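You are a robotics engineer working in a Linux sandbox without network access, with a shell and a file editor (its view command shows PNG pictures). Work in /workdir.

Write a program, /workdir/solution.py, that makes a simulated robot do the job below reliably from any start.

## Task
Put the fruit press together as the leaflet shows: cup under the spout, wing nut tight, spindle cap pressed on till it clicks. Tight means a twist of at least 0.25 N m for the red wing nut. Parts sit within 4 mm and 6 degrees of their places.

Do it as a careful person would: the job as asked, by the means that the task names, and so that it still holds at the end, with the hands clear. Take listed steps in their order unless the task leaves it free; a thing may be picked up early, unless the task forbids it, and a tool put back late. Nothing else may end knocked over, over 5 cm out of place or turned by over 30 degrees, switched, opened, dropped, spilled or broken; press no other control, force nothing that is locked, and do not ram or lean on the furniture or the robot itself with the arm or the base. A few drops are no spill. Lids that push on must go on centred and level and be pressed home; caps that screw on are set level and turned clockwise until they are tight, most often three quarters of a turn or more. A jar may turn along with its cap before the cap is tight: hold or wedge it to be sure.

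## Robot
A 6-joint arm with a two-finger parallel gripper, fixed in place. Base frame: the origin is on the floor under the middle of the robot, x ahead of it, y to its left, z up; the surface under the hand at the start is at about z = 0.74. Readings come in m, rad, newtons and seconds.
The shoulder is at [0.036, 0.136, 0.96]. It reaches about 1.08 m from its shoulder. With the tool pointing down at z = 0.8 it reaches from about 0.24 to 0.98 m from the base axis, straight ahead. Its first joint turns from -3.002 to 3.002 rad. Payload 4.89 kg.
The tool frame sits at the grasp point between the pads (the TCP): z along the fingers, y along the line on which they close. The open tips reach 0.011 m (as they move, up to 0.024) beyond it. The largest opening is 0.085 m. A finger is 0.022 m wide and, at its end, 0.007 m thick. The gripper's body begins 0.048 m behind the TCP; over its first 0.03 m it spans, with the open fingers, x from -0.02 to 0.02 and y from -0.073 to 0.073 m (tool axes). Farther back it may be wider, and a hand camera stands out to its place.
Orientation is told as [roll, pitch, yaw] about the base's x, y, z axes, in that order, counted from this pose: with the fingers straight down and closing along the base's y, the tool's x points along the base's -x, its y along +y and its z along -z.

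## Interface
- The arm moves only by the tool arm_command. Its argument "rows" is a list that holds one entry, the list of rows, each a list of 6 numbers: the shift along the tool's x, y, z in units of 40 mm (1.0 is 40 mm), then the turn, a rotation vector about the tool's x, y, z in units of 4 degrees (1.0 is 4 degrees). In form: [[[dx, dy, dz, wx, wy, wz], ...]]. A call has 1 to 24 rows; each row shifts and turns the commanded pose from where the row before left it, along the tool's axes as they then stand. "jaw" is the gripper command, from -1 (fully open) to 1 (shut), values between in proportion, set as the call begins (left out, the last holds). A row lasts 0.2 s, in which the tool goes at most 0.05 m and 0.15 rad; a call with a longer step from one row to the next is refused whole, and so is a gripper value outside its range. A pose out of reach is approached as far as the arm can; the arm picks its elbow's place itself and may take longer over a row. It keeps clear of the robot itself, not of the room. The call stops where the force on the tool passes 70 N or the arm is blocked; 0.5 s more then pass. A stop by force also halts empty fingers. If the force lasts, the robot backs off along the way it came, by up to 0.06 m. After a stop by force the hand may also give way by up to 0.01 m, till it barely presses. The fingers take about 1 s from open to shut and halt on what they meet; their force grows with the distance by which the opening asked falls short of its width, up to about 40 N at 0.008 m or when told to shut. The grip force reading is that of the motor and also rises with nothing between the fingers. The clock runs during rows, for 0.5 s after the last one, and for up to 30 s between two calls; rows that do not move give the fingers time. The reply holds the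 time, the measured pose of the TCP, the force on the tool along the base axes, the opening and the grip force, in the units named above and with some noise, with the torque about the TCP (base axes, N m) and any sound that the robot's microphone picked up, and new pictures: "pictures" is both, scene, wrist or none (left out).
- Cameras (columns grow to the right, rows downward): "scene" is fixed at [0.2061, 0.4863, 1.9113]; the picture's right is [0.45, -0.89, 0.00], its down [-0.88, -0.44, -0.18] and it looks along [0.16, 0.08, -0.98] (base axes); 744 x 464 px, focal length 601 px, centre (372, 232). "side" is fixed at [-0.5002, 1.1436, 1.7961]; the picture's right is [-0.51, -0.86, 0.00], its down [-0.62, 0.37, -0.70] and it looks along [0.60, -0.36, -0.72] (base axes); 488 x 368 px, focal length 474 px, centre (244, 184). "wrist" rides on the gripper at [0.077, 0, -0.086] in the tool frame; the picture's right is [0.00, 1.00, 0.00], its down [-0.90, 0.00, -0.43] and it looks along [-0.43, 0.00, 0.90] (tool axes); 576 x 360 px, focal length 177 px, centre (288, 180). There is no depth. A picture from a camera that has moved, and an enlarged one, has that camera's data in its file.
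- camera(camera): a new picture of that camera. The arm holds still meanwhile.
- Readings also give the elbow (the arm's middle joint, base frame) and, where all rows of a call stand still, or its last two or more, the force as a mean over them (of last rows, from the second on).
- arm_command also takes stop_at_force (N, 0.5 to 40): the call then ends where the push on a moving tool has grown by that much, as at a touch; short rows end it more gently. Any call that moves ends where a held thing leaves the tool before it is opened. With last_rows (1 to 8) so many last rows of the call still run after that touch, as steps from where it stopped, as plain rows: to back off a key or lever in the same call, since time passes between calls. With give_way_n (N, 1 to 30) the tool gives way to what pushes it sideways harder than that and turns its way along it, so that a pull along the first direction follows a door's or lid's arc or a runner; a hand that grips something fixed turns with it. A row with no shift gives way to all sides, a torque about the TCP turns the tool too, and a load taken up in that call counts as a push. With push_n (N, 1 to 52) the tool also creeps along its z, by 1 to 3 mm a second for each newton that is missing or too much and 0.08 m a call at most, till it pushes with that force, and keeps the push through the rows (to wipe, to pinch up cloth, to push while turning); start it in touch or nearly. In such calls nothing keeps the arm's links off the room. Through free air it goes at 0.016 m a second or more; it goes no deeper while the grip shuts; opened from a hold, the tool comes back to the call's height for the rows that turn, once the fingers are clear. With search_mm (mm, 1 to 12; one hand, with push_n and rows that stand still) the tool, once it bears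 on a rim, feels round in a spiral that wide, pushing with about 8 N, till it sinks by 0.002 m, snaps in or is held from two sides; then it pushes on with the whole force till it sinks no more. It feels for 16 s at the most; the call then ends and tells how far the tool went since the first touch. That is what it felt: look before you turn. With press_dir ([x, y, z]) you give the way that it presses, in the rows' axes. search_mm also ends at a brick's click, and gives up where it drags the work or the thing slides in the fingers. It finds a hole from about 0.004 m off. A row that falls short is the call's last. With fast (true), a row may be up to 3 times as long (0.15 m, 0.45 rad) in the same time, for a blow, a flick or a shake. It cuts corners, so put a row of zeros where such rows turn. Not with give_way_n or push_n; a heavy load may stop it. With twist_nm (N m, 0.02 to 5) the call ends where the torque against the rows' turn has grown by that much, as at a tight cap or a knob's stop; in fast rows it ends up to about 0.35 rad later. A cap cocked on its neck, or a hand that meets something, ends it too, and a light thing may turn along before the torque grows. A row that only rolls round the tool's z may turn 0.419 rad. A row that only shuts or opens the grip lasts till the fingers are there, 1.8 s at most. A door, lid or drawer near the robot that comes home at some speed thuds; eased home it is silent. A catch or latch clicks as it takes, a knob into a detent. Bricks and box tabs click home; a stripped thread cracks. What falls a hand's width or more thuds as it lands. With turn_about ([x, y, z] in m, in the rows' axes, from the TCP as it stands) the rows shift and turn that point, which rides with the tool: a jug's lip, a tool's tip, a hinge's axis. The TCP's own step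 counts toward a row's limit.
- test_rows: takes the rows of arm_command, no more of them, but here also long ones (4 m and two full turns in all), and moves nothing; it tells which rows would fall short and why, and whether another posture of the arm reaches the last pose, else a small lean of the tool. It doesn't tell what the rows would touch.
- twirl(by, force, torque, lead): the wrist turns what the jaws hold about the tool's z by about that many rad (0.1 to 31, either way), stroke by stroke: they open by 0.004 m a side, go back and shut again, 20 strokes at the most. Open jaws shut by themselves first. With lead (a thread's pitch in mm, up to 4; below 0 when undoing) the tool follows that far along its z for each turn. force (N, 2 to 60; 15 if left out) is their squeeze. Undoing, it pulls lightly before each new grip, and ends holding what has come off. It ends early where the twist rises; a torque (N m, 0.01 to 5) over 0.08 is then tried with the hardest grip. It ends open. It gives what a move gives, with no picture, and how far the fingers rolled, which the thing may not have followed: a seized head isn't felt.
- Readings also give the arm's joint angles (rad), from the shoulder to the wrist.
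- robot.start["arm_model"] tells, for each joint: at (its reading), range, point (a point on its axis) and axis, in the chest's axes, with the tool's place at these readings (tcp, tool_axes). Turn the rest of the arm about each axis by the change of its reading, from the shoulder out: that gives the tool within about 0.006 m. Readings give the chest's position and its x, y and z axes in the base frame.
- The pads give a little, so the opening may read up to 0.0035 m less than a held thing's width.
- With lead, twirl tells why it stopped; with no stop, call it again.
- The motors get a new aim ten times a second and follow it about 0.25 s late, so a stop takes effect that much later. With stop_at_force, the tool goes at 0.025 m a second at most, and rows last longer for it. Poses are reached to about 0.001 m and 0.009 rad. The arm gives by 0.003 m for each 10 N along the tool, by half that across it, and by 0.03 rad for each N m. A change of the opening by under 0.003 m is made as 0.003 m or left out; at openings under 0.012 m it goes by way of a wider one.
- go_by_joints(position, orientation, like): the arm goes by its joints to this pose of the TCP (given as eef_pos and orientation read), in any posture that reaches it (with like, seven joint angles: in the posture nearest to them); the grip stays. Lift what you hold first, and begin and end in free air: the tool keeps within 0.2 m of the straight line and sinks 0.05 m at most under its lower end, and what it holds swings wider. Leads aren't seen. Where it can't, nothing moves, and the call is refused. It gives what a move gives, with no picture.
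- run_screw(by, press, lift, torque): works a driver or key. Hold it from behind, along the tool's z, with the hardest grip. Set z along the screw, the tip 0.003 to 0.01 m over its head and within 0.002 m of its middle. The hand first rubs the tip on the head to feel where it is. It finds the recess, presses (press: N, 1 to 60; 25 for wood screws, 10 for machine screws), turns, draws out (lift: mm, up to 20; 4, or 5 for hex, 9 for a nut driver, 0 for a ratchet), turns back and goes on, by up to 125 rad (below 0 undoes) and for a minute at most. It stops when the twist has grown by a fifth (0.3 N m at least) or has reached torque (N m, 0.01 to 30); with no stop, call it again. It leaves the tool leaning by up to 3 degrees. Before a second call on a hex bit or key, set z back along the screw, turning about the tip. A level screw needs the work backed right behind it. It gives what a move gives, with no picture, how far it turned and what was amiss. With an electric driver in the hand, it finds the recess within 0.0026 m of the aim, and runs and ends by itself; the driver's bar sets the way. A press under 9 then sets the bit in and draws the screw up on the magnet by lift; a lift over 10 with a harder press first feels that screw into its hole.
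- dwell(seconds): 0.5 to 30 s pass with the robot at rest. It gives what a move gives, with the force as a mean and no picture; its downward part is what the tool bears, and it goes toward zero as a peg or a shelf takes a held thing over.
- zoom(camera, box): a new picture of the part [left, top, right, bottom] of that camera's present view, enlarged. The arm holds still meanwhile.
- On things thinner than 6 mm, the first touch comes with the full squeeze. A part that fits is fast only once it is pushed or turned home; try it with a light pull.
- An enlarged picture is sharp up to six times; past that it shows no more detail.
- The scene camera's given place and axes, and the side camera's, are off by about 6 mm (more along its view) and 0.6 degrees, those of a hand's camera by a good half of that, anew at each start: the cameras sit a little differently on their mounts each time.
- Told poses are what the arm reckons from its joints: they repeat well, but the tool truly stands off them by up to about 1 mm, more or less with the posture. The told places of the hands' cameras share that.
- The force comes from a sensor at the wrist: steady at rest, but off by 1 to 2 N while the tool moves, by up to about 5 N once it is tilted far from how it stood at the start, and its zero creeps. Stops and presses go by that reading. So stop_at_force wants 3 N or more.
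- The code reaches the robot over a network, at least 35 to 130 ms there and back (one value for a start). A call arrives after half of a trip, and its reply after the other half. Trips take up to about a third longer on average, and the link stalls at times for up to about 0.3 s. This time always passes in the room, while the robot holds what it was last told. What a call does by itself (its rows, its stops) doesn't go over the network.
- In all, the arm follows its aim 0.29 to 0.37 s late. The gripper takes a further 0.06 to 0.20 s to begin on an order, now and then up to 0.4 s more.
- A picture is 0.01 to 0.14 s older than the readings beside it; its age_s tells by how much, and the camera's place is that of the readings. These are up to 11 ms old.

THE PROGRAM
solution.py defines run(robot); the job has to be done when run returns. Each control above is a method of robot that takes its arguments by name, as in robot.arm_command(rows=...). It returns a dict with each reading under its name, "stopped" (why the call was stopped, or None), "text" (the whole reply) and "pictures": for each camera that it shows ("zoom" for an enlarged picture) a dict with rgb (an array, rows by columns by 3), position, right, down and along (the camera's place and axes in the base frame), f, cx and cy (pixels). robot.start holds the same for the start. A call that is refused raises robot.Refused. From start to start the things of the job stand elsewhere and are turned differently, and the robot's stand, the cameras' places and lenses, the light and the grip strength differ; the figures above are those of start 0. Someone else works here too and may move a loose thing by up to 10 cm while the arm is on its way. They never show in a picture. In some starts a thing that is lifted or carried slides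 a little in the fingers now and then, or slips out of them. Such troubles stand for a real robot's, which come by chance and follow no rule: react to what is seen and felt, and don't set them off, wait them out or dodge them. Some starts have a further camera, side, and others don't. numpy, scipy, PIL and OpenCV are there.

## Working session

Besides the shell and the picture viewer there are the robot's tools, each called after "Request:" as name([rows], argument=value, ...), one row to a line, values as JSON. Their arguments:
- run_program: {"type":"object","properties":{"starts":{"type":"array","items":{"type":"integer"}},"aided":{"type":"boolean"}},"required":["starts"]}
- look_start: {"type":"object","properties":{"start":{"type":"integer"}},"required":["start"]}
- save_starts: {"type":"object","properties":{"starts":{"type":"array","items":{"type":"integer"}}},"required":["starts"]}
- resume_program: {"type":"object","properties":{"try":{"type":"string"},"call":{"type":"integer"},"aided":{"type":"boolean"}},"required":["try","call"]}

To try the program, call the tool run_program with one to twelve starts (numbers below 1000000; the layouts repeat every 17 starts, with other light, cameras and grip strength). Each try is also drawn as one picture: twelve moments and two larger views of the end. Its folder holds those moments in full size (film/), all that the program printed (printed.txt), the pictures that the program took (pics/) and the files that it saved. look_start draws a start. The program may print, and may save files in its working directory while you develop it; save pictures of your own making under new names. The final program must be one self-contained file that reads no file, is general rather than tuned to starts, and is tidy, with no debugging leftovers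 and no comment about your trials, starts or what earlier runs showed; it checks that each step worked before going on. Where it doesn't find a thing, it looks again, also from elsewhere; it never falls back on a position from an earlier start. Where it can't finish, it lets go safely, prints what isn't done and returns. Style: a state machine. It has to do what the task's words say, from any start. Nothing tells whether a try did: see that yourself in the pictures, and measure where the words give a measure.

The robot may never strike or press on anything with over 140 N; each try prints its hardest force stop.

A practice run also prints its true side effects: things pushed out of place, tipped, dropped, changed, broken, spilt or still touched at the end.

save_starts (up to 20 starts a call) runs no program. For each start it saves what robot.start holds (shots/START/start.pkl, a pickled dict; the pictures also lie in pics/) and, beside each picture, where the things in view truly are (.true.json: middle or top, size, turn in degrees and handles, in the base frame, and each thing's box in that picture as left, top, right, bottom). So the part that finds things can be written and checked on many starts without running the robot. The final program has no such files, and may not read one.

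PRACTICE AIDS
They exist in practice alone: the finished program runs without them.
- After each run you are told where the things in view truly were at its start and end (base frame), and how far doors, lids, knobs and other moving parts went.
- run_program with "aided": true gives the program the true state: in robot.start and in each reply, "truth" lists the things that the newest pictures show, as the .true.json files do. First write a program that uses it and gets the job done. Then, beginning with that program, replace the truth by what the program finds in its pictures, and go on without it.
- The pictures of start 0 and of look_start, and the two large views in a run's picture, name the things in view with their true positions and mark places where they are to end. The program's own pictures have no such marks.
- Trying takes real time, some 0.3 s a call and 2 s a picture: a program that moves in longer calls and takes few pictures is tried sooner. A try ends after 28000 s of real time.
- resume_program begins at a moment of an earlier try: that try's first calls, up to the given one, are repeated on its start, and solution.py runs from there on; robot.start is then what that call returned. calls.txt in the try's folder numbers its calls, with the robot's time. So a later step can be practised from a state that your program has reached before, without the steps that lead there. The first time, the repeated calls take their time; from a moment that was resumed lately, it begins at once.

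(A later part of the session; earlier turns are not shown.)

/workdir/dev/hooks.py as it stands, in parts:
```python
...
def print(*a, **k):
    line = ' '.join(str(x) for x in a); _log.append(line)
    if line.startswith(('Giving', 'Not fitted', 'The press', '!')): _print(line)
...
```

```bash
cd /workdir && ls runs | tail -12 && grep -n "board" runs/044_start156/log.txt | head -60; cat dev/truth.py; cat dev/ov.py
```

```text
041_start149
041_start150
042_start112
043_start128
044_start151
044_start152
044_start153
044_start154
044_start155
044_start156
044_start157
044_start163
1: SURVEY #0-5 cpu17.9 stand:0.60,0.26,0.22,0.20 rack:0.59,0.33,0.11,0.02 leaflet:0.49,0.27,0.27,0.14 pan:0.73,0.59,0.56,0.54 cage:0.56,0.55,0.42,0.38 cup:0.49,0.46,0.22,0.00 plate:0.86,0.84,0.16,0.14 wing nut:0.61,0.60,0.25,0.23 board:0.73,0.72,0.70,0.68 block:0.85,0.81,0.40,0.39 cap:0.60,0.35,0.35,0.30
2:stand 536 674 -177; rack 750 529 -47; leaflet 639 840 33; pan 293 952 -130; cage 213 714 -24; cup 456 443 0; plate 560 332 0; wing nut 284 545 -15; board 591 467 30; board 712 366 56; block 773 285 73; block 664 183 -27; cap 132 954 -0 Tstand(-7.7 -1.4 -0.0 -1 t0)
7:~stand APPROACH #15-18 cpu1.9 stand:0.60 rack:0.61,0.61,0.36,0.12 pan:0.45,0.40,0.39,0.39 cage:0.44,0.44,0.43,0.34 cup:0.00 wing nut:0.09,0.06,0.04,0.02 board:0.53 dpan[-2.0 0.2 0.0 | -0.0 0.0 1.1] dcage[1.6 0.4 -0.0 | 0.0 0.0 0.0] dboard[-0.8 0.6 0.0 | 0.0 -0.0 -0.7] Tstand(0.7 -1.3 0.0 -1 t0) Tstand(0.7 -1.3 0.0 -1 t0)
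19:cup APPROACH #27-30 cpu1.4 cup:0.58 plate:0.65 wing nut:0.74 board:0.71,0.70,0.12,0.07 stand:0.49,0.46,0.31,0.22 dcup[0.5 0.5 -0.0 | -0.0 0.0 0.0] dplate[0.2 1.0 -0.0 | 0.0 0.0 -0.0] dwing nut[0.8 1.0 -0.0 | 0.0 0.0 0.1] Tstand(0.9 -0.6 -0.0 -0 t0) Tcup(0.8 -0.6 0.0 -0 t0)
75:stave 4 APPROACH #95-98 cpu0.8 rack:0.68 board:0.64,0.39,0.08,0.07 block:0.09,0.04,0.00,0.00 drack[-1.1 -0.4 0.0 | -0.0 0.0 -0.1] dboard[0.3 0.1 0.0 | -0.0 -0.0 0.4] Tstand(1.3 0.4 0.1 0 t0) Tcage(0.6 -0.7 0.0 -0 t0) Tstave(0.1 -0.4 0.0 -1 t0)
91:stave 3 APPROACH #115-118 cpu0.3 rack:0.72 board:0.65,0.54 block:0.46,0.26,0.14,0.10 drack[0.4 0.1 0.0 | -0.0 -0.0 0.1] dboard[0.1 0.1 0.0 | 0.0 -0.0 0.2] dboard[-0.4 0.7 0.0 | -0.0 0.0 -0.3] Tstand(1.3 0.4 0.1 0 t0) Tcage(0.9 -0.4 0.0 -1 t0) Tstave(0.8 -0.9 0.0 -0 t0)
108:stave 5 APPROACH #137-140 cpu0.4 rack:0.73 board:0.63,0.62 block:0.74,0.74,0.26,0.16 drack[-0.1 0.3 0.0 | -0.0 0.0 -0.0] dboard[0.4 -0.0 -0.0 | -0.0 -0.0 0.1] dboard[0.4 0.2 -0.0 | -0.0 0.0 -0.0] Tstand(1.3 0.4 0.1 0 t0) Tcage(0.6 -1.3 0.0 -1 t0) Tstave(0.4 -0.7 0.0 -0 t0)
124:stave 2 APPROACH #157-160 cpu0.2 rack:0.73 board:0.66,0.60 block:0.61 drack[-0.4 -0.2 0.0 | -0.0 0.0 0.1] dboard[-0.4 0.2 0.0 | -0.0 -0.0 -0.2] dboard[-0.2 0.4 0.0 | -0.0 0.0 0.2] dblock[-0.3 1.2 -0.0 | 0.0 0.0 0.8] Tstand(1.3 0.4 0.1 0 t0) Tcage(-0.1 -0.5 0.0 -0 t0) Tstave(0.5 -0.8 0.0 -0 t0)
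141:stave 6 APPROACH #178-181 cpu0.2 rack:0.74 board:0.62,0.62 block:0.59 drack[0.1 0.0 0.0 | -0.0 -0.0 0.0] dboard[0.1 -0.1 0.0 | -0.0 -0.0 0.1] dboard[0.2 -0.0 0.0 | -0.0 -0.0 0.1] dblock[-0.0 -0.2 -0.0 | 0.0 0.0 -0.7] Tstand(1.3 0.4 0.1 0 t0) Tcage(-0.1 -1.3 0.0 -0 t0) Tstave(0.0 -0.9 0.0 -0 t0)
157:stave 1 APPROACH #198-201 cpu0.8 rack:0.73 board:0.67,0.45,0.45,0.20 block:0.13,0.03,0.00,0.00 drack[0.1 -0.1 0.0 | -0.0 -0.0 -0.1] dboard[-0.1 -0.2 -0.0 | -0.0 -0.0 -0.2] dboard[-0.6 -0.3 -0.0 | -0.0 0.0 -1.0] Tstand(1.3 0.4 0.1 0 t0) Tcage(0.7 -1.0 0.0 -0 t0) Tstave(0.6 -1.1 0.0 -0 t0)
173:stave 7 APPROACH #218-221 cpu0.8 rack:0.65 board:0.64,0.47,0.47,0.47 block:0.82,0.29,0.22,0.21 drack[-0.2 0.1 0.0 | -0.0 -0.0 0.1] dboard[-0.0 0.4 0.0 | -0.0 -0.0 0.1] dboard[0.3 0.2 -0.0 | -0.0 0.0 0.6] Tstand(1.3 0.4 0.1 0 t0) Tcage(0.8 -1.1 0.0 -2 t0) Tstave(0.9 -1.0 0.0 -0 t0)
189:stave 10 APPROACH #239-242 cpu0.2 rack:0.74 board:0.68,0.54 block:0.76 drack[0.2 -0.2 0.0 | -0.0 -0.0 -0.2] dboard[0.0 -0.3 0.0 | -0.0 -0.0 0.1] dboard[-0.1 -0.4 0.0 | -0.0 0.0 0.3] dblock[-0.6 -0.3 -0.0 | -0.0 0.0 0.5] Tstand(1.3 0.4 0.1 0 t0) Tcage(1.2 -0.0 0.0 1 t0) Tstave(0.5 -1.5 0.0 -1 t0)
205:stave 8 APPROACH #259-262 cpu0.2 rack:0.77 board:0.63,0.61 block:0.70 drack[-0.4 0.4 0.0 | -0.0 -0.0 0.1] dboard[0.2 0.2 0.0 | -0.0 -0.0 0.1] dboard[0.4 0.4 0.0 | -0.0 0.0 0.2] dblock[0.7 0.2 -0.0 | 0.0 0.0 0.1] Tstand(1.3 0.4 0.1 0 t0) Tcage(1.1 -0.5 0.0 -1 t0) Tstave(0.9 -1.0 0.0 -0 t0)
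222:stave 9 APPROACH #281-285 cpu0.2 rack:0.81 board:0.67,0.52 block:0.66 drack[0.1 -0.1 0.0 | -0.0 -0.0 0.0] dboard[-0.1 0.4 0.0 | 0.0 -0.0 0.0] dboard[0.2 0.4 -0.0 | -0.0 0.0 -0.1] dblock[1.2 0.6 -0.0 | -0.0 -0.0 -0.7] Tstand(1.3 0.4 0.1 0 t0) Tcage(1.2 -0.8 0.0 -0 t0) Tstave(0.3 -0.4 0.0 -0 t0)
238:   draw [-0.76 -3.33 -0.  ] cage -1.1 -2.0 0.6 cup 1.1/-0/0 pan 1.9/0/0 cage 3.1/1/0 board 206.2/37/0 block 475.2/-20/0 staves(10) 4.0/1/0
246:   squared cage -0.8 -0.1 -0.7 cup 1.1/-0/0 pan 1.9/0/0 cage 1.3/-1/0 board 206.2/37/0 block 475.2/-20/0 staves(10) 2.3/1/0
248:^board CHOOSE #316-316 cpu0.0 pitch -0 tip [28  0 17] roll 1.6/-0.0
250:^board APPROACH #316-319 cpu0.6 board:0.69,0.60,0.59,0.13 rack:0.78 plate:0.60 drack[0.3 -0.1 0.0 | 0.0 -0.0 -0.0] dplate[-1.0 0.3 -0.0 | 0.0 -0.0 -0.0] dboard[0.1 -0.6 0.0 | -0.0 -0.0 -0.0] Tstand(1.2 -0.3 0.1 0 t0) Tcage(0.3 -0.7 0.0 0 t0) Tpan(-0.3 -1.8 0.0 -0 t0) Tboard(0.1 -0.8 0.0 -0 t0)
252:^board AIM #319-322 cpu0.1 board:0.70 dboard[0.2 -0.1 0.0 | -0.0 -0.0 -0.1] Tstand(1.2 -0.3 0.1 0 t0) Tcage(0.3 -0.7 0.0 0 t0) Tpan(-0.3 -1.8 0.0 -0 t0) Tboard(0.3 -0.8 0.0 -0 t0)
255:^board GRASP #322-326 cpu0.0
257:^board CARRY #326-330 cpu0.2 cage:0.47 dstand[-0.3 0.1 -0.0 | -0.0 -0.0 0.0] dcage[0.2 -0.0 0.0 | -0.0 0.0 -0.0] Tstand(1.4 -0.5 0.1 0 t0) Tcage(0.4 -0.9 0.0 0 t0) Tpan(-0.1 -2.0 0.0 -0 t0) Tboard(-0.1 -0.1 0.1 -0 t0)
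258:^board ALIGN #330-332 cpu0.3 slide[0.5 -0.1 -0.7 | -0.0 -0.5 0.2] Tstand(1.4 -0.5 0.1 0 t0) Tcage(0.4 -0.9 0.0 0 t0) Tpan(-0.1 -2.0 0.0 -0 t0) Tboard(0.9 -1.1 1.1 -0 t0)
261:^board INSERT #332-333 cpu0.0
263:^board RELEASE #333-335 cpu0.0
264:^board CHECK #335-336 cpu0.6 board:0.72,0.72,0.16,0.14 dboard[0.3 -0.1 -0.0 | 0.0 -0.0 0.1] Tstand(1.4 -0.5 0.1 0 t0) Tcage(0.4 -0.9 0.0 0 t0) Tpan(-0.1 -2.0 0.0 -0 t0) Tboard(0.6 -1.0 0.1 -0 t0)
265:board 1 CHOOSE #336-336 cpu0.1 pitch -0 tip [20.5  0.  34.3] roll 1.0/-0.6
267:board 1 APPROACH #336-338 cpu0.0
268:board 1 AIM #338-339 cpu0.1 board:0.72 dboard[0.3 -0.3 -0.0 | 0.2 -0.1 0.1] Tstand(1.4 -0.5 0.1 0 t0) Tcage(0.4 -0.9 0.0 0 t0) Tpan(-0.1 -2.0 0.0 -0 t0) Tboard(0.4 -0.6 0.1 -0 t0)
271:board 1 GRASP #339-343 cpu0.0
272:board 1 ALIGN #343-347 cpu1.5 slide[-0.0 0.0 1.8 | 0.1 -0.1 0.3] Tstand(1.4 -0.5 0.1 0 t0) Tcage(0.4 -0.9 0.0 0 t0) Tpan(-0.1 -2.0 0.0 -0 t0) Tboard(1.0 -1.2 0.0 -0 t0)
274:board 1 SHOVE #347-348 cpu0.0
275:board 1 RECOVER #348-348 cpu0.0
277:board 1 RELEASE #348-349 cpu0.0
278:board 1 CHECK #349-350 cpu0.8 board:0.35,0.34,0.34,0.32 dboard[0.2 -0.1 0.2 | 0.1 0.3 0.4] Tstand(1.4 -0.5 0.1 0 t0) Tcage(0.4 -0.9 0.0 0 t0) Tpan(-0.1 -2.0 0.0 -0 t0) Tboard(2.3 -4.2 5.2 -1 t19)
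279:board 1 RETRIEVE #350-357 cpu10.7 board:0.37,0.34,0.34,0.34 Tstand(1.4 -0.5 0.1 0 t0) Tcage(0.4 -0.9 0.0 0 t0) Tpan(-0.1 -2.0 0.0 -0 t0) Tboard(2.3 -4.2 5.2 -1 t19)
280:board 1 INSPECT #357-364 cpu19.1 board:0.03,0.00,0.00,0.00 Tstand(1.4 -0.5 0.1 0 t0) Tcage(0.4 -0.9 0.0 0 t0) Tpan(-0.1 -2.0 0.0 -0 t0) Tboard(2.3 -4.2 5.2 -1 t19)
281:board 1 SURVEY #364-398 cpu165.6 board:0.54,0.53,0.43,0.42
282:rack 758 529 -47; leaflet 647 840 33; plate 568 333 -0; wing nut 293 545 -15; board 720 367 56; block 780 287 74; block 672 183 -27; cap 142 954 0; stand 523 639 173; cup 400 654 -37; pan 523 639 173; cage 523 639 -44 Tstand(1.4 -0.5 0.1 0 t0) Tcage(0.4 -0.9 0.0 0 t0) Tpan(-0.1 -2.0 0.0 -0 t0)
283:^board CHOOSE #398-398 cpu0.0 pitch -0 tip [28  0 17] roll 0.9/2.5
285:^board APPROACH #398-401 cpu0.4 board:0.68 rack:0.78,0.78,0.68,0.37 plate:0.66 block:0.73 dplate[0.8 0.4 -0.0 | 0.0 -0.0 0.0] dboard[0.3 -0.9 0.0 | -0.0 -0.0 0.0] dblock[-0.2 -0.7 -0.0 | -0.0 -0.0 -0.3] Tstand(1.4 -0.5 0.1 0 t0) Tcage(0.4 -0.9 0.0 0 t0) Tpan(-0.1 -2.0 0.0 -0 t0)
287:^board AIM #401-404 cpu0.1 board:0.72 dboard[-0.4 0.4 0.0 | -0.0 -0.0 -0.1] Tstand(1.4 -0.5 0.1 0 t0) Tcage(0.4 -0.9 0.0 0 t0) Tpan(-0.1 -2.0 0.0 -0 t0)
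290:^board GRASP #404-408 cpu0.0
292:^board CARRY #408-411 cpu0.2 cage:0.38 dstand[-0.0 0.1 0.0 | 0.0 -0.0 0.0] dcage[-0.3 -0.1 0.0 | 0.1 0.0 -0.2] Tstand(1.5 -0.6 0.1 0 t0) Tcage(0.1 -0.8 0.0 0 t0) Tpan(-0.0 -2.1 0.0 -0 t0)
293:^board ALIGN #411-413 cpu0.3 slide[0.3 -0.1 -0.5 | 0.0 -0.3 0.2] Tstand(1.5 -0.6 0.1 0 t0) Tcage(0.1 -0.8 0.0 0 t0) Tpan(-0.0 -2.1 0.0 -0 t0)
296:^board INSERT #413-414 cpu0.0
298:^board RELEASE #414-416 cpu0.0
299:^board CHECK #416-417 cpu0.5 board:0.70,0.70,0.16,0.15 dboard[-0.4 -0.1 0.0 | -0.0 0.0 -0.1] Tstand(1.5 -0.6 0.1 0 t0) Tcage(0.1 -0.8 0.0 0 t0) Tpan(-0.0 -2.1 0.0 -0 t0)
300:board 1 CHOOSE #417-417 cpu0.0 pitch -0 tip [20.5  0.  34.3] roll 1.0/-0.6
302:board 1 APPROACH #417-419 cpu0.0
303:board 1 AIM #419-420 cpu0.1 board:0.72 dboard[0.5 -0.1 0.0 | 0.1 0.0 0.1] Tstand(1.5 -0.6 0.1 0 t0) Tcage(0.1 -0.8 0.0 0 t0) Tpan(-0.0 -2.1 0.0 -0 t0)
306:board 1 GRASP #420-424 cpu0.0
307:board 1 ALIGN #424-428 cpu1.4 slide[0.4 0.1 1.6 | 0.1 0.1 0.1] Tstand(1.5 -0.6 0.1 0 t0) Tcage(0.1 -1.8 0.0 0 t0) Tpan(-0.0 -2.1 0.0 -0 t0)
314:board 1 SHOVE #428-435 cpu0.0 Tstand(1.5 -0.6 0.1 0 t0) Tcage(1.1 -0.8 0.0 0 t0) Tpan(-0.0 -2.1 0.0 -0 t0)
341:board 1 INSERT #435-460 cpu0.1
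342:board 1 WITHDRAW #460-462 cpu0.0
344:board 1 CARRY #462-465 cpu0.2 cage:0.39 dstand[0.5 -0.9 -0.0 | 0.0 -0.0 0.0] dcage[-1.1 -0.7 -0.0 | -0.2 -0.2 -0.6] Tstand(1.0 0.4 0.1 0 t0) Tcage(-0.1 -0.5 0.0 -0 t0) Tpan(-0.5 -1.1 0.0 -0 t0)
345:board 1 ALIGN #465-467 cpu0.7 slide[0.0 -0.0 0.0 | 0.0 -0.0 -0.0] Tstand(1.0 0.4 0.1 0 t0) Tcage(-0.1 -0.5 0.0 -0 t0) Tpan(-0.5 -1.1 0.0 -0 t0)
352:board 1 SHOVE #467-474 cpu0.0 Tstand(1.0 0.4 0.1 0 t0) Tcage(-0.1 -0.5 0.0 -0 t0) Tpan(-0.5 -1.1 0.0 -0 t0)
379:board 1 INSERT #474-499 cpu0.1
380:board 1 WITHDRAW #499-501 cpu0.0
import json,pickle,numpy as np,sys
sys.path.insert(0,'/workdir/dev')
from lib import *
np.set_printoptions(precision=2,suppress=True,linewidth=170)
def truth_things(things):
    out=[]
    for t in things:
        c=np.array(t['centre'])*1e3; y=np.radians(t['yaw']); n=t['name']; z=t['foot_top_z'][0]*1e3
        if n=='press stand': y-=np.pi/2; out.append((STAND,flat(*(c-42*heading(y))[:2],z,y)))
        elif 'cup' in n: out.append((CUP,flat(*c[:2],z,y)))
        elif 'pan' in n: y-=np.pi/2; out.append((PAN,flat(*(c-18.5*heading(y))[:2],z,y)))
        elif 'cage' in n: out.append((CAGE,flat(*c[:2],z,y+np.pi/10)))
        elif n=='stave': out.append((STAVE,flat(*c[:2],z,y)))
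        elif 'board' in n: y+=np.pi/2; out.append((BOARD,flat(*(c-28*heading(y))[:2],z,y)))
        elif 'block' in n: out.append((BLOCK,flat(*c[:2],z,y+np.pi/2)))
    st=[T for k,T in out if k is STAVE]
    if len(st)==10: out.append((RACK,flat(*np.mean([T[:2,3] for T in st],0),740,yaw_of(st[0]))))
    return out
def layout(n):
    return truth_things(json.load(open(f'/workdir/shots/{n%17}/pics/000_scene.true.json'))['things'])
def grid(ims,cols,out):
    h=max(i.shape[0] for i in ims); w=max(i.shape[1] for i in ims); o=[]
    for i in ims:
        c=np.zeros((h,w,3),np.uint8); c[:i.shape[0],:i.shape[1]]=i; o.append(c)
    while len(o)%cols: o.append(np.zeros((h,w,3),np.uint8))
    cv2.imwrite(out,np.vstack([np.hstack(o[k:k+cols]) for k in range(0,len(o),cols)]))
def overlay(view,things,scale=1,step=None,colour=(0,255,0)):
    im=cv2.resize(view.rgb[:,:,::-1].astype(np.uint8),None,fx=scale,fy=scale,interpolation=cv2.INTER_CUBIC)
    for t in things:
        o=Outline(view,t,things)
        for u,v in (o.pixels()[0]+.5)*scale: im[int(v),int(u)]=colour
    return im
import glob,os
def rundir(r):
    return sorted(glob.glob(f'/workdir/runs/{r}*'),key=len)[0] if not os.path.isdir(str(r)) else r
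def pic(r,call,name='*'):
    f=glob.glob(f'{rundir(r)}/pics/{call:03d}_{name}.png')[0]
    d=json.load(open(f[:-4]+'.json')); d['rgb']=cv2.imread(f)[:,:,::-1].copy(); return d
def state(r,call):
    S=pickle.load(open(rundir(r)+'/states.pkl','rb')); k=max(c for c in S if c<=call); return S[k]
def world(d):
    K={k.name:k for k in globals().values() if isinstance(k,Kind)}
    T=[Thing(K[n].shape,p,K[n]) for n,p,c,_ in d['things']]
    for t,(_,_,c,_) in zip(T,d['things']): t.carrier=None if c is None else T[c]
    return T
KINDS={k.name:k for k in list(globals().values()) if isinstance(k,Kind)}
def shot(r,call):
    """view (as the program had it), things, held"""
    d=pickle.load(open(rundir(r)+'/views.pkl','rb'))[call]
    fs=[f for f in sorted(glob.glob(rundir(r)+'/pics/*.png'),key=lambda f:int(os.path.basename(f).split('_')[0])) if not os.path.basename(f).startswith('000')]
    n=max(x['n'] for x in pickle.load(open(rundir(r)+'/views.pkl','rb')).values())+1
    f=fs[len(fs)-n+d['n']]
    p=json.load(open(f[:-4]+'.json')); p['rgb']=cv2.imread(f)[:,:,::-1].copy()
    v=View(p,inverse(camera_pose(p))@d['place'],d['grey'],[hand_at(d['tool'],d['opening'])]); v.d=d; v.pic=p
    mk=lambda L:[Thing(KINDS[n].shape,T,KINDS[n]) for n,T in L]
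    return v,mk(d['things']),mk(d['held'])
def drawn(v,things,held=(),scale=1.5,dots=True):
    im=cv2.resize(v.rgb[:,:,::-1].astype(np.uint8),None,fx=scale,fy=scale,interpolation=cv2.INTER_CUBIC); A=list(things)+list(held)
    for t in A if dots else ():
        if not v.shows(v.project(t.corners)).any(): continue
        o=Outline(v,t,A,most=200,spacing=6)
        for u,w in (o.pixels()[0]+.5)*scale-.5: im[int(w):int(w)+2,int(u):int(u)+2]=(0,255,255) if t in held else (0,255,0)
    return im
def job_at(r,call=10**6):
    """a Job with the state of that moment, without a robot"""
    import types
    d=state(r,call); j=Job.__new__(Job); j.world=World(); T=world(d)
    j.world.things=[t for t,x in zip(T,d['things']) if x[3]]; j.fitted={k:T[v] for k,v in d['fitted'].items()}
    j.part=None if d['part'] is None else T[d['part']]; j.step=next((s for s in STEPS if s.name==d['step']),None)
    j.hold=d['hold'] and Hold(d['hold'][0],Pinch(*d['hold'][1]),d['hold'][2]); j.goal=d['goal']; j.load=None if d['load'] is None else j.part.at(d['load'])
    j.bearing=d['bearing']; j.world.footprints=d['footprints']; j.tries=Counter(); j.d=d
    return j
# usage: ov.py run first last|call,call,.. [cols] [scale] [nodots]
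from truth import *
r=sys.argv[1]; C=sorted(pickle.load(open(rundir(r)+'/views.pkl','rb')))
if '-' in sys.argv[2]: a,b=map(int,sys.argv[2].split('-')); C=[c for c in C if a<=c<=b]
else: C=[int(c) for c in sys.argv[2].split(',')]
cols=int(sys.argv[3]) if len(sys.argv)>3 else 3; sc=float(sys.argv[4]) if len(sys.argv)>4 else 1.0
ims=[]
for c in C:
    v,T,H=shot(r,c); im=drawn(v,T,H,1.5*max(1,sc),len(sys.argv)<=5); k=sc*576/im.shape[1]; im=cv2.resize(im,None,fx=k,fy=k,interpolation=cv2.INTER_AREA)
    cv2.putText(im,'%d %s'%(c,v.d['name']),(4,14),0,.5,(0,255,255),1); ims.append(im)
grid(ims,cols,'/workdir/pics/m1.png')
```

```bash
cd /workdir && sed -n '/^^board CHOOSE\|^\^board/,$p' runs/044_start156/log.txt | cut -c1-260 | head -120; ls -t dev/*.py | head -8
```

```text
^board CHOOSE #316-316 cpu0.0 pitch -0 tip [28  0 17] roll 1.6/-0.0
   #317 t590.3 jaw=0.02 z270.3 F [-0.1, -0.7, 0.1] M [0.09, -0.01, 0.01] w41.5/0N 
^board APPROACH #316-319 cpu0.6 board:0.69,0.60,0.59,0.13 rack:0.78 plate:0.60 drack[0.3 -0.1 0.0 | 0.0 -0.0 -0.0] dplate[-1.0 0.3 -0.0 | 0.0 -0.0 -0.0] dboard[0.1 -0.6 0.0 | -0.0 -0.0 -0.0] Tstand(1.2 -0.3 0.1 0 t0) Tcage(0.3 -0.7 0.0 0 t0) Tpan(-0.3 -1.8 0.0
   #321 t598.9 stop_at_force=6.00 z91.2 F [0.0, -0.3, 0.7] M [0.04, 0.01, 0.01] w41.5/0N 
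^board AIM #319-322 cpu0.1 board:0.70 dboard[0.2 -0.1 0.0 | -0.0 -0.0 -0.1] Tstand(1.2 -0.3 0.1 0 t0) Tcage(0.3 -0.7 0.0 0 t0) Tpan(-0.3 -1.8 0.0 -0 t0) Tboard(0.3 -0.8 0.0 -0 t0)
   #324 t602.6 stop_at_force=4.00 z41.3 F [0.0, -0.5, 1.1] M [0.05, 0.01, 0.03] w41.5/0N 
   #325 t604.8 jaw=0.70 z41.3 F [-0.2, -0.7, 1.1] M [0.08, -0.02, 0.03] w20.0/33N 
^board GRASP #322-326 cpu0.0
   centre 0.75 [-0.3 0.1 -0.0 | -0.0 -0.0 0.0]
^board CARRY #326-330 cpu0.2 cage:0.47 dstand[-0.3 0.1 -0.0 | -0.0 -0.0 0.0] dcage[0.2 -0.0 0.0 | -0.0 0.0 -0.0] Tstand(1.4 -0.5 0.1 0 t0) Tcage(0.4 -0.9 0.0 0 t0) Tpan(-0.1 -2.0 0.0 -0 t0) Tboard(-0.1 -0.1 0.1 -0 t0)
^board ALIGN #330-332 cpu0.3 slide[0.5 -0.1 -0.7 | -0.0 -0.5 0.2] Tstand(1.4 -0.5 0.1 0 t0) Tcage(0.4 -0.9 0.0 0 t0) Tpan(-0.1 -2.0 0.0 -0 t0) Tboard(0.9 -1.1 1.1 -0 t0)
   #333 t620.5 stop_at_force=5.00 z213.4 F [-0.2, -0.2, 1.1] M [0.01, 0.0, 0.0] w20.0/33N stopped in row 14: touch STOP
   short 0.6 [0.0 0.0 0.0 | 0.0 0.0 0.0]
^board INSERT #332-333 cpu0.0
   #334 t621.9 jaw=0.02 z213.4 F [0.0, -0.4, 0.6] M [0.06, 0.02, 0.01] w42.0/0N 
^board RELEASE #333-335 cpu0.0
^board CHECK #335-336 cpu0.6 board:0.72,0.72,0.16,0.14 dboard[0.3 -0.1 -0.0 | 0.0 -0.0 0.1] Tstand(1.4 -0.5 0.1 0 t0) Tcage(0.4 -0.9 0.0 0 t0) Tpan(-0.1 -2.0 0.0 -0 t0) Tboard(0.6 -1.0 0.1 -0 t0)
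board 1 CHOOSE #336-336 cpu0.1 pitch -0 tip [20.5  0.  34.3] roll 1.0/-0.6
   #337 t625.9 jaw=0.27 z263.4 F [-0.1, -0.3, 0.3] M [0.04, 0.0, 0.0] w31.2/0N 
board 1 APPROACH #336-338 cpu0.0
board 1 AIM #338-339 cpu0.1 board:0.72 dboard[0.3 -0.3 -0.0 | 0.2 -0.1 0.1] Tstand(1.4 -0.5 0.1 0 t0) Tcage(0.4 -0.9 0.0 0 t0) Tpan(-0.1 -2.0 0.0 -0 t0) Tboard(0.4 -0.6 0.1 -0 t0)
   #341 t633.1 stop_at_force=4.00 z231.9 F [0.0, -0.1, 3.1] M [0.04, 0.04, 0.02] w31.2/0N 
   #342 t634.6 jaw=0.72 z232.7 F [0.0, -0.2, 5.2] M [0.0, 0.08, 0.02] w18.7/29N 
board 1 GRASP #339-343 cpu0.0
board 1 ALIGN #343-347 cpu1.5 slide[-0.0 0.0 1.8 | 0.1 -0.1 0.3] Tstand(1.4 -0.5 0.1 0 t0) Tcage(0.4 -0.9 0.0 0 t0) Tpan(-0.1 -2.0 0.0 -0 t0) Tboard(1.0 -1.2 0.0 -0 t0)
   #348 t645.1 stop_at_force=5.00 z203.7 F [0.2, -0.2, 0.7] M [0.03, 0.04, 0.02] w10.0/0N stopped in row 24: the held thing left the tool; the commanded pose is now the measured one STOP
board 1 SHOVE #347-348 cpu0.0
board 1 RECOVER #348-348 cpu0.0
   #349 t646.5 jaw=0.27 z203.7 F [0.2, -0.2, 0.7] M [0.01, 0.04, 0.01] w31.2/0N 
board 1 RELEASE #348-349 cpu0.0
board 1 CHECK #349-350 cpu0.8 board:0.35,0.34,0.34,0.32 dboard[0.2 -0.1 0.2 | 0.1 0.3 0.4] Tstand(1.4 -0.5 0.1 0 t0) Tcage(0.4 -0.9 0.0 0 t0) Tpan(-0.1 -2.0 0.0 -0 t0) Tboard(2.3 -4.2 5.2 -1 t19)
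board 1 RETRIEVE #350-357 cpu10.7 board:0.37,0.34,0.34,0.34 Tstand(1.4 -0.5 0.1 0 t0) Tcage(0.4 -0.9 0.0 0 t0) Tpan(-0.1 -2.0 0.0 -0 t0) Tboard(2.3 -4.2 5.2 -1 t19)
board 1 INSPECT #357-364 cpu19.1 board:0.03,0.00,0.00,0.00 Tstand(1.4 -0.5 0.1 0 t0) Tcage(0.4 -0.9 0.0 0 t0) Tpan(-0.1 -2.0 0.0 -0 t0) Tboard(2.3 -4.2 5.2 -1 t19)
board 1 SURVEY #364-398 cpu165.6 board:0.54,0.53,0.43,0.42
rack 758 529 -47; leaflet 647 840 33; plate 568 333 -0; wing nut 293 545 -15; board 720 367 56; block 780 287 74; block 672 183 -27; cap 142 954 0; stand 523 639 173; cup 400 654 -37; pan 523 639 173; cage 523 639 -44 Tstand(1.4 -0.5 0.1 0 t0) Tcage(0.4 -0.9 0
^board CHOOSE #398-398 cpu0.0 pitch -0 tip [28  0 17] roll 0.9/2.5
   #399 t918.5 jaw=0.02 z400.9 F [0.8, -0.5, 0.2] M [0.06, 0.11, 0.01] w42.0/0N 
^board APPROACH #398-401 cpu0.4 board:0.68 rack:0.78,0.78,0.68,0.37 plate:0.66 block:0.73 dplate[0.8 0.4 -0.0 | 0.0 -0.0 0.0] dboard[0.3 -0.9 0.0 | -0.0 -0.0 0.0] dblock[-0.2 -0.7 -0.0 | -0.0 -0.0 -0.3] Tstand(1.4 -0.5 0.1 0 t0) Tcage(0.4 -0.9 0.0 0 t0) Tpan(-
   #403 t927.9 stop_at_force=6.00 z91.7 F [0.5, -0.3, 0.2] M [0.01, 0.08, 0.02] w42.0/0N 
^board AIM #401-404 cpu0.1 board:0.72 dboard[-0.4 0.4 0.0 | -0.0 -0.0 -0.1] Tstand(1.4 -0.5 0.1 0 t0) Tcage(0.4 -0.9 0.0 0 t0) Tpan(-0.1 -2.0 0.0 -0 t0)
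   #406 t931.7 stop_at_force=4.00 z41.6 F [0.4, -0.4, 0.4] M [0.05, 0.07, 0.02] w42.0/0N 
   #407 t933.9 jaw=0.70 z41.7 F [0.0, -0.4, 0.5] M [0.02, 0.02, 0.01] w20.0/33N 
^board GRASP #404-408 cpu0.0
   centre 0.78 [-0.0 0.1 0.0 | 0.0 -0.0 0.0]
^board CARRY #408-411 cpu0.2 cage:0.38 dstand[-0.0 0.1 0.0 | 0.0 -0.0 0.0] dcage[-0.3 -0.1 0.0 | 0.1 0.0 -0.2] Tstand(1.5 -0.6 0.1 0 t0) Tcage(0.1 -0.8 0.0 0 t0) Tpan(-0.0 -2.1 0.0 -0 t0)
^board ALIGN #411-413 cpu0.3 slide[0.3 -0.1 -0.5 | 0.0 -0.3 0.2] Tstand(1.5 -0.6 0.1 0 t0) Tcage(0.1 -0.8 0.0 0 t0) Tpan(-0.0 -2.1 0.0 -0 t0)
   #414 t947.7 stop_at_force=5.00 z213.9 F [0.8, 0.1, 0.9] M [0.03, 0.07, 0.01] w20.0/33N stopped in row 14: touch STOP
   short 0.9 [0.0 0.0 0.0 | 0.0 0.0 0.0]
^board INSERT #413-414 cpu0.0
   #415 t949.0 jaw=0.02 z213.9 F [0.7, -0.2, 0.1] M [0.01, 0.12, 0.02] w42.0/0N 
^board RELEASE #414-416 cpu0.0
^board CHECK #416-417 cpu0.5 board:0.70,0.70,0.16,0.15 dboard[-0.4 -0.1 0.0 | -0.0 0.0 -0.1] Tstand(1.5 -0.6 0.1 0 t0) Tcage(0.1 -0.8 0.0 0 t0) Tpan(-0.0 -2.1 0.0 -0 t0)
board 1 CHOOSE #417-417 cpu0.0 pitch -0 tip [20.5  0.  34.3] roll 1.0/-0.6
   #418 t952.8 jaw=0.27 z263.3 F [0.4, -0.3, -0.2] M [0.04, 0.06, -0.01] w31.2/0N 
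board 1 APPROACH #417-419 cpu0.0
board 1 AIM #419-420 cpu0.1 board:0.72 dboard[0.5 -0.1 0.0 | 0.1 0.0 0.1] Tstand(1.5 -0.6 0.1 0 t0) Tcage(0.1 -0.8 0.0 0 t0) Tpan(-0.0 -2.1 0.0 -0 t0)
   #422 t960.0 stop_at_force=4.00 z232.0 F [-0.1, -0.3, 3.2] M [-0.04, 0.07, 0.02] w31.2/1N 
   #423 t962.1 jaw=0.72 z232.5 F [0.5, -0.4, 5.4] M [0.02, 0.11, 0.02] w18.7/30N 
board 1 GRASP #420-424 cpu0.0
board 1 ALIGN #424-428 cpu1.4 slide[0.4 0.1 1.6 | 0.1 0.1 0.1] Tstand(1.5 -0.6 0.1 0 t0) Tcage(0.1 -1.8 0.0 0 t0) Tpan(-0.0 -2.1 0.0 -0 t0)
   #429 t973.1 stop_at_force=5.00 z202.5 F [0.5, -0.5, -0.4] M [0.06, 0.08, 0.01] w18.7/29N 
   #430 t974.4 stop_at_force=5.00 z199.3 F [0.2, -0.5, -0.3] M [0.06, 0.05, 0.02] w18.7/30N 
   short 50.9 [0.0 0.0 0.0 | 0.0 0.0 0.0]
   #432 t976.3 stop_at_force=5.00 z199.9 F [0.7, 0.5, -1.0] M [0.1, 0.03, 0.03] w18.7/29N 
   #433 t977.9 stop_at_force=5.00 z199.6 F [0.2, -0.4, -0.4] M [0.05, 0.04, 0.01] w18.7/30N 
   #434 t979.1 stop_at_force=5.00 z200.2 F [0.3, -0.2, -0.3] M [0.02, 0.06, 0.0] w18.7/29N 
board 1 SHOVE #428-435 cpu0.0 Tstand(1.5 -0.6 0.1 0 t0) Tcage(1.1 -0.8 0.0 0 t0) Tpan(-0.0 -2.1 0.0 -0 t0)
   #436 t982.2 stop_at_force=5.00 z195.6 F [0.1, -0.1, 0.4] M [0.08, 0.01, 0.0] w18.7/30N stopped in row 6: touch STOP
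   short 47.2 [0.0 0.0 0.0 | 0.0 0.0 0.0]
   #438 t985.5 stop_at_force=5.00 z195.7 F [0.7, 0.1, 0.8] M [0.04, 0.11, 0.0] w18.7/29N stopped in row 6: touch STOP
   short 47.3 [0.9 0.0 0.0 | 0.0 0.0 0.0]
   #440 t988.8 stop_at_force=5.00 z195.7 F [0.4, -0.2, 0.5] M [0.07, 0.05, 0.01] w18.7/29N stopped in row 6: touch STOP
   short 47.3 [0.0 0.9 0.0 | 0.0 0.0 0.0]
   #442 t992.1 stop_at_force=5.00 z195.7 F [0.6, -0.8, 1.0] M [0.14, 0.09, 0.01] w18.7/30N stopped in row 6: touch STOP
   short 47.3 [0.0 -0.9 0.0 | 0.0 0.0 0.0]
   #444 t995.5 stop_at_force=5.00 z195.7 F [0.5, 0.0, 0.6] M [0.04, 0.08, 0.01] w18.7/29N stopped in row 6: touch STOP
   short 47.3 [-0.9 0.0 0.0 | 0.0 0.0 0.0]
   #446 t998.8 stop_at_force=5.00 z195.7 F [0.6, -0.2, 0.9] M [0.05, 0.07, 0.01] w18.7/30N stopped in row 7: touch STOP
   short 47.3 [0.0 0.0 0.0 | 0.0 0.0 1.1]
   #448 t1002.2 stop_at_force=5.00 z195.6 F [0.7, -0.1, 0.4] M [0.05, 0.06, 0.01] w18.7/29N stopped in row 6: touch STOP
   short 47.2 [0.0 0.0 0.0 | 0.0 0.0 -1.1]
   #450 t1005.5 stop_at_force=5.00 z195.7 F [0.5, -0.1, 0.7] M [0.06, 0.08, 0.02] w18.7/29N stopped in row 7: touch STOP
   short 47.3 [1.8 0.0 0.0 | 0.0 0.0 0.0]
   #452 t1009.0 stop_at_force=5.00 z195.7 F [0.4, -0.2, 0.8] M [0.1, 0.06, 0.03] w18.7/29N stopped in row 6: touch STOP
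   short 47.3 [0.0 1.8 0.0 | 0.0 0.0 0.0]
   #454 t1012.6 stop_at_force=5.00 z195.5 F [0.4, -0.2, 0.9] M [0.05, 0.07, 0.03] w18.7/29N stopped in row 7: touch STOP
   short 47.1 [0.0 -1.8 0.0 | 0.0 0.0 0.0]
   #456 t1016.0 stop_at_force=5.00 z195.6 F [0.4, -0.5, 0.6] M [0.08, 0.08, 0.01] w18.7/29N stopped in row 7: touch STOP
   short 47.2 [-1.8 0.0 0.0 | 0.0 0.0 0.0]
   #458 t1019.4 stop_at_force=5.00 z195.5 F [0.7, -0.3, 0.6] M [0.07, 0.11, 0.01] w18.7/29N stopped in row 6: touch STOP
   short 47.1 [0.0 0.0 0.0 | 0.0 0.0 2.3]
   #460 t1022.6 stop_at_force=5.00 z195.6 F [0.4, -0.4, 0.7] M [0.06, 0.08, 0.02] w18.7/30N stopped in row 6: touch STOP
   short 47.2 [0.0 0.0 0.0 | 0.0 0.0 -2.3]
board 1 INSERT #435-460 cpu0.1
board 1 WITHDRAW #460-462 cpu0.0
   centre 0.80 [0.5 -0.9 -0.0 | 0.0 -0.0 0.0]
board 1 CARRY #462-465 cpu0.2 cage:0.39 dstand[0.5 -0.9 -0.0 | 0.0 -0.0 0.0] dcage[-1.1 -0.7 -0.0 | -0.2 -0.2 -0.6] Tstand(1.0 0.4 0.1 0 t0) Tcage(-0.1 -0.5 0.0 -0 t0) Tpan(-0.5 -1.1 0.0 -0 t0)
board 1 ALIGN #465-467 cpu0.7 slide[0.0 -0.0 0.0 | 0.0 -0.0 -0.0] Tstand(1.0 0.4 0.1 0 t0) Tcage(-0.1 -0.5 0.0 -0 t0) Tpan(-0.5 -1.1 0.0 -0 t0)
   #468 t1038.5 stop_at_force=5.00 z203.3 F [0.5, -0.4, -0.4] M [0.04, 0.08, 0.01] w18.7/29N 
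   #469 t1039.8 stop_at_force=5.00 z199.1 F [0.4, -0.5, -0.4] M [0.06, 0.06, 0.01] w18.7/29N 
   short 50.7 [0.0 0.0 0.0 | 0.0 0.0 0.0]
   #471 t1041.9 stop_at_force=5.00 z200.6 F [0.4, -0.6, -0.3] M [0.08, 0.08, 0.01] w18.7/30N 
   #472 t1043.4 stop_at_force=5.00 z199.9 F [0.5, -0.4, -0.4] M [0.04, 0.08, 0.01] w18.7/29N 
   #473 t1044.7 stop_at_force=5.00 z200.3 F [0.2, -0.3, -0.5] M [0.03, 0.03, 0.01] w18.7/29N 
board 1 SHOVE #467-474 cpu0.0 Tstand(1.0 0.4 0.1 0 t0) Tcage(-0.1 -0.5 0.0 -0 t0) Tpan(-0.5 -1.1 0.0 -0 t0)
   #475 t1047.9 stop_at_force=5.00 z195.7 F [0.1, -0.2, 0.2] M [0.05, 0.04, 0.01] w18.7/29N stopped in row 6: touch STOP
   short 47.3 [0.0 0.0 0.0 | 0.0 0.0 0.0]
   #477 t1051.4 stop_at_force=5.00 z195.6 F [0.9, -0.1, 0.7] M [0.04, 0.12, 0.01] w18.7/29N stopped in row 6: touch STOP
   short 47.2 [0.9 0.0 0.0 | 0.0 0.0 0.0]
   #479 t1054.8 stop_at_force=5.00 z195.5 F [0.9, 0.0, 0.6] M [0.04, 0.09, 0.03] w18.7/30N stopped in row 7: touch STOP
   short 47.1 [0.0 0.9 0.0 | 0.0 0.0 0.0]
   #481 t1058.1 stop_at_force=5.00 z195.5 F [0.4, -0.2, 0.8] M [0.05, 0.09, 0.01] w18.7/29N stopped in row 6: touch STOP
   short 47.1 [0.0 -0.9 0.0 | 0.0 0.0 0.0]
   #483 t1061.5 stop_at_force=5.00 z195.4 F [0.2, -0.1, 0.3] M [0.05, 0.04, 0.02] w18.7/29N stopped in row 7: touch STOP
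   short 47.0 [-0.9 0.0 0.0 | 0.0 0.0 0.0]
   #485 t1064.9 stop_at_force=5.00 z195.6 F [0.4, -0.1, 1.1] M [0.06, 0.07, 0.02] w18.7/29N stopped in row 6: touch STOP
   short 47.2 [0.0 0.0 0.0 | 0.0 0.0 1.1]
   #487 t1068.2 stop_at_force=5.00 z195.6 F [0.4, 0.1, 0.9] M [0.03, 0.06, 0.01] w18.7/30N stopped in row 7: touch STOP
   short 47.2 [0.0 0.0 0.0 | 0.0 0.0 -1.1]
   #489 t1071.6 stop_at_force=5.00 z195.6 F [0.7, 0.2, 0.9] M [0.06, 0.05, 0.01] w18.7/30N stopped in row 6: touch STOP
dev/c7.py
dev/b6.py
dev/b5.py
dev/b4.py
dev/b3.py
dev/lib.py
dev/_e.py
dev/_resume.py
```

```bash
cd /workdir/dev && cat b4.py b5.py b6.py; python3 ov.py 044_start156 350,352,354,356,411,465 3 1.0 nodots
```

```text
from truth import *
for r,c in (('044_start156',351),('044_start152',None),('044_start157',None)):
    if c is None:
        S=pickle.load(open(rundir(r)+'/states.pkl','rb')); c=[k for k,d in S.items() if d['step']=='board 2' and d['state']=='check'][0]
    j=job_at(r,c); w=j.world; part=j.part; home=j.home(); others=w.without(part); step=j.step
    poses={'boss':pose((47.9,0,0))@pose(turn=np.radians(19)*Y)@pose((-53.3,0,0)),'rib':pose((50,0,0))@pose(turn=np.radians(7)*Y)@pose((-53.3,0,0)),
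      'hoop':pose((5,0,0))@pose(turn=np.radians(-16)*Y)@pose((-2.5,0,0)),'upper':pose((5,0,50))@pose(turn=np.radians(-18)*Y)@pose((-2.5,0,0)),
      'top':pose((10,0,65))@pose(turn=np.radians(-27)*Y)@pose((-2.5,0,0)),'side':pose((1,2,7),np.radians(7.5)*X)}
    for n,T in poses.items():
        p=part.at(home@T); o=[]
        for lean in np.radians([0,7.5,15,22.5,30]):
            o.append(' '.join('%.1f'%room(p.place@h.tool,op,others) for h in holds(p,[BOARD_TOOTH],lean) for op in (31,) if reachable(p.place@h.tool)))
        leg=Step('',BOARD,PAN,step.place@step.halt,20,6,pinch=BOARD_TOOTH); plan=j.plan(leg,p,others)
        print(r,n,' | '.join(o),'->',plan and np.degrees(plan[0].pitch))
from truth import *
P=[pose((-2.5,0,17),0.33*Y),pose((4,0,-0.7),-0.28*Y)]
for r in sorted(glob.glob('/workdir/runs/044_*')):
    S=pickle.load(open(r+'/views.pkl','rb'))
    for c in sorted(S):
        n=S[c]['name']
        if not(n.startswith('board') and ('check' in n or 'retrieve' in n and c<360)): continue
        v=shot(r,c)[0]; j=job_at(r,c-1); part=j.part; home=j.home(); others=j.world.without(part); p=part.at(home)
        def fm(T): L=inverse(home)@T; return '%s%s'%(L[:3,3].round(0),np.degrees(turn_of(L)).round(0))
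        seated=likeliest([refined(v,p,others,SEATED,0),refined(v,p,others,SEATED,4)])
        sm=likeliest([refined(v,p.at(home@pose(up*Z,.09*w)),others,ANY_WAY,4) for up in (2,7,12) for w in (0*X,X,-X,Y,-Y)])
        pe=[refined(v,p.at(home@T),others,ANY_WAY,4) for T in P]
        print(r[-3:],n,'seated %.2f small %.2f'%(seated.mark,sm.mark),fm(sm.thing.place),'perch',*['%.2f'%s.mark for s in pe],fm(likeliest(pe).thing.place),flush=True)
from truth import *
ims=[]
for r in sorted(glob.glob('/workdir/runs/044_*')):
    S=pickle.load(open(r+'/views.pkl','rb'))
    for c in sorted(S):
        n=S[c]['name']
        if not(n.startswith('board') and ('check' in n or 'retrieve' in n and c<360) or n=='block 1 carry'): continue
        v,_,held=shot(r,c); v.screens+=held; j=job_at(r,c-1); w=j.world
        if 'block' in n: w.centre(v)
        for part in (w.all_of(BOARD) if 'block' in n else [j.part]):
            home=part.place if 'block' in n else j.home(); others=w.without(part); p=part.at(home)
            if r.endswith('156'): p.place=home@pose((-2.5,0,17),0.33*Y)
            m,t=likeliest([refined(v,p,others,SEATED,0),refined(v,p,others,SEATED,4)]); o=Outline(v,t,others)
            tone=sample(v.tones,v.project(surface(v,t,others,30)[0]))
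            print(r[-3:],n,'%.2f sup %.2f seen %.2f col %.2f'%(m,o.support(),o.seen,colour_share(v,t,others)),np.percentile(tone,[20,50,80],axis=0).T.round(2).tolist())
        if m<.4 and 'check' in n: ims.append(drawn(v,[t],scale=1,dots=False))
grid(ims,2,'/workdir/pics/m1.png')Traceback (most recent call last):
  File "/workdir/dev/ov.py", line 9, in <module>
    v,T,H=shot(r,c); im=drawn(v,T,H,1.5*max(1,sc),len(sys.argv)<=5); k=sc*576/im.shape[1]; im=cv2.resize(im,None,fx=k,fy=k,interpolation=cv2.INTER_AREA)
          ~~~~^^^^^
  File "/workdir/dev/truth.py", line 49, in shot
    d=pickle.load(open(rundir(r)+'/views.pkl','rb'))[call]
      ~~~~~~~~~~~~~~~~~~~~~~~~~~~~~~~~~~~~~~~~~~~~~~^^^^^^
KeyError: 356
```

View /workdir/pics/m1.png

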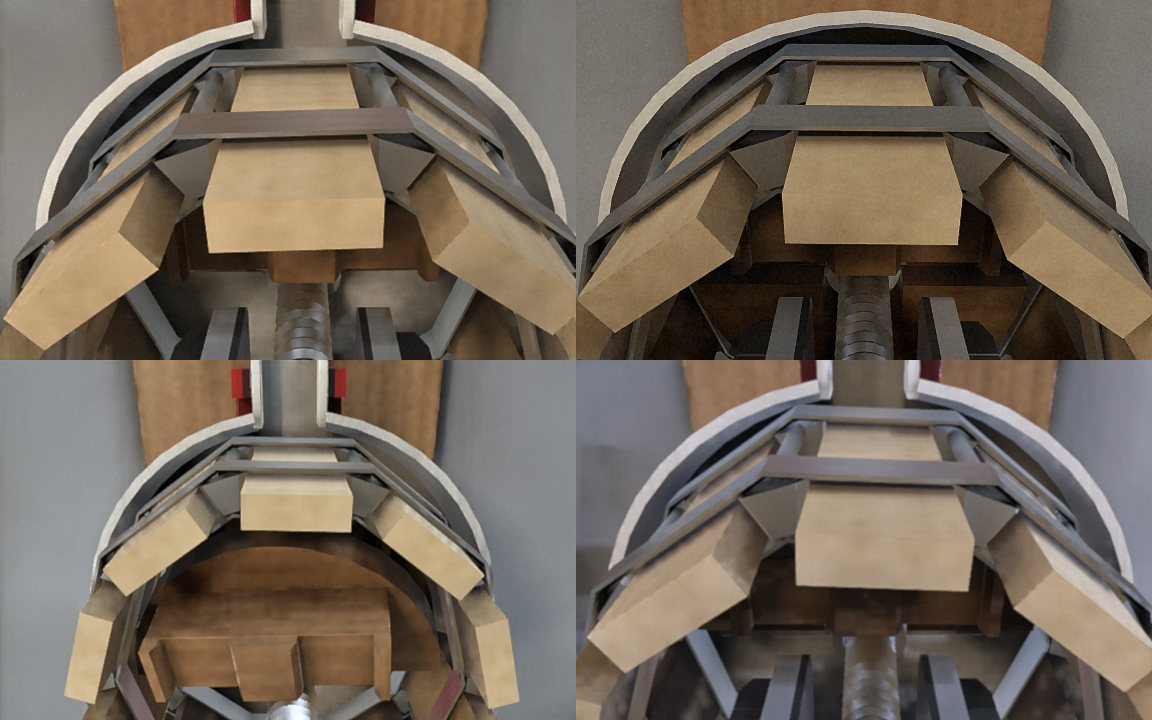

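```bash
cd /workdir/dev && python3 ov.py 044_start156 349-357 2 1.0 nodots && python3 - <<'E'
import pickle
S=pickle.load(open('/workdir/runs/044_start156/views.pkl','rb')); print([(c,S[c]['name']) for c in sorted(S) if 330<c<420])
E
```

```text
[(331, '^board align'), (336, '^board check'), (339, 'board 1 aim'), (344, 'board 1 align'), (346, 'board 1 align'), (350, 'board 1 check'), (352, 'board 1 retrieve'), (354, 'board 1 retrieve'), (357, 'board 1 retrieve'), (359, 'board 1 inspect'), (361, 'board 1 inspect'), (364, 'board 1 inspect'), (367, 'board 1 survey'), (368, 'board 1 survey'), (369, 'board 1 survey'), (370, 'board 1 survey'), (371, 'board 1 survey'), (372, 'board 1 survey'), (373, 'board 1 survey'), (374, 'board 1 survey'), (377, 'board 1 survey'), (378, 'board 1 survey'), (379, 'board 1 survey'), (380, 'board 1 survey'), (381, 'board 1 survey'), (382, 'board 1 survey'), (383, 'board 1 survey'), (384, 'board 1 survey'), (387, 'board 1 survey'), (389, 'board 1 survey'), (391, 'board 1 survey'), (394, 'board 1 survey'), (396, 'board 1 survey'), (398, 'board 1 survey'), (401, '^board approach'), (404, '^board aim'), (410, '^board carry'), (412, '^board align'), (417, '^board check')]
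```

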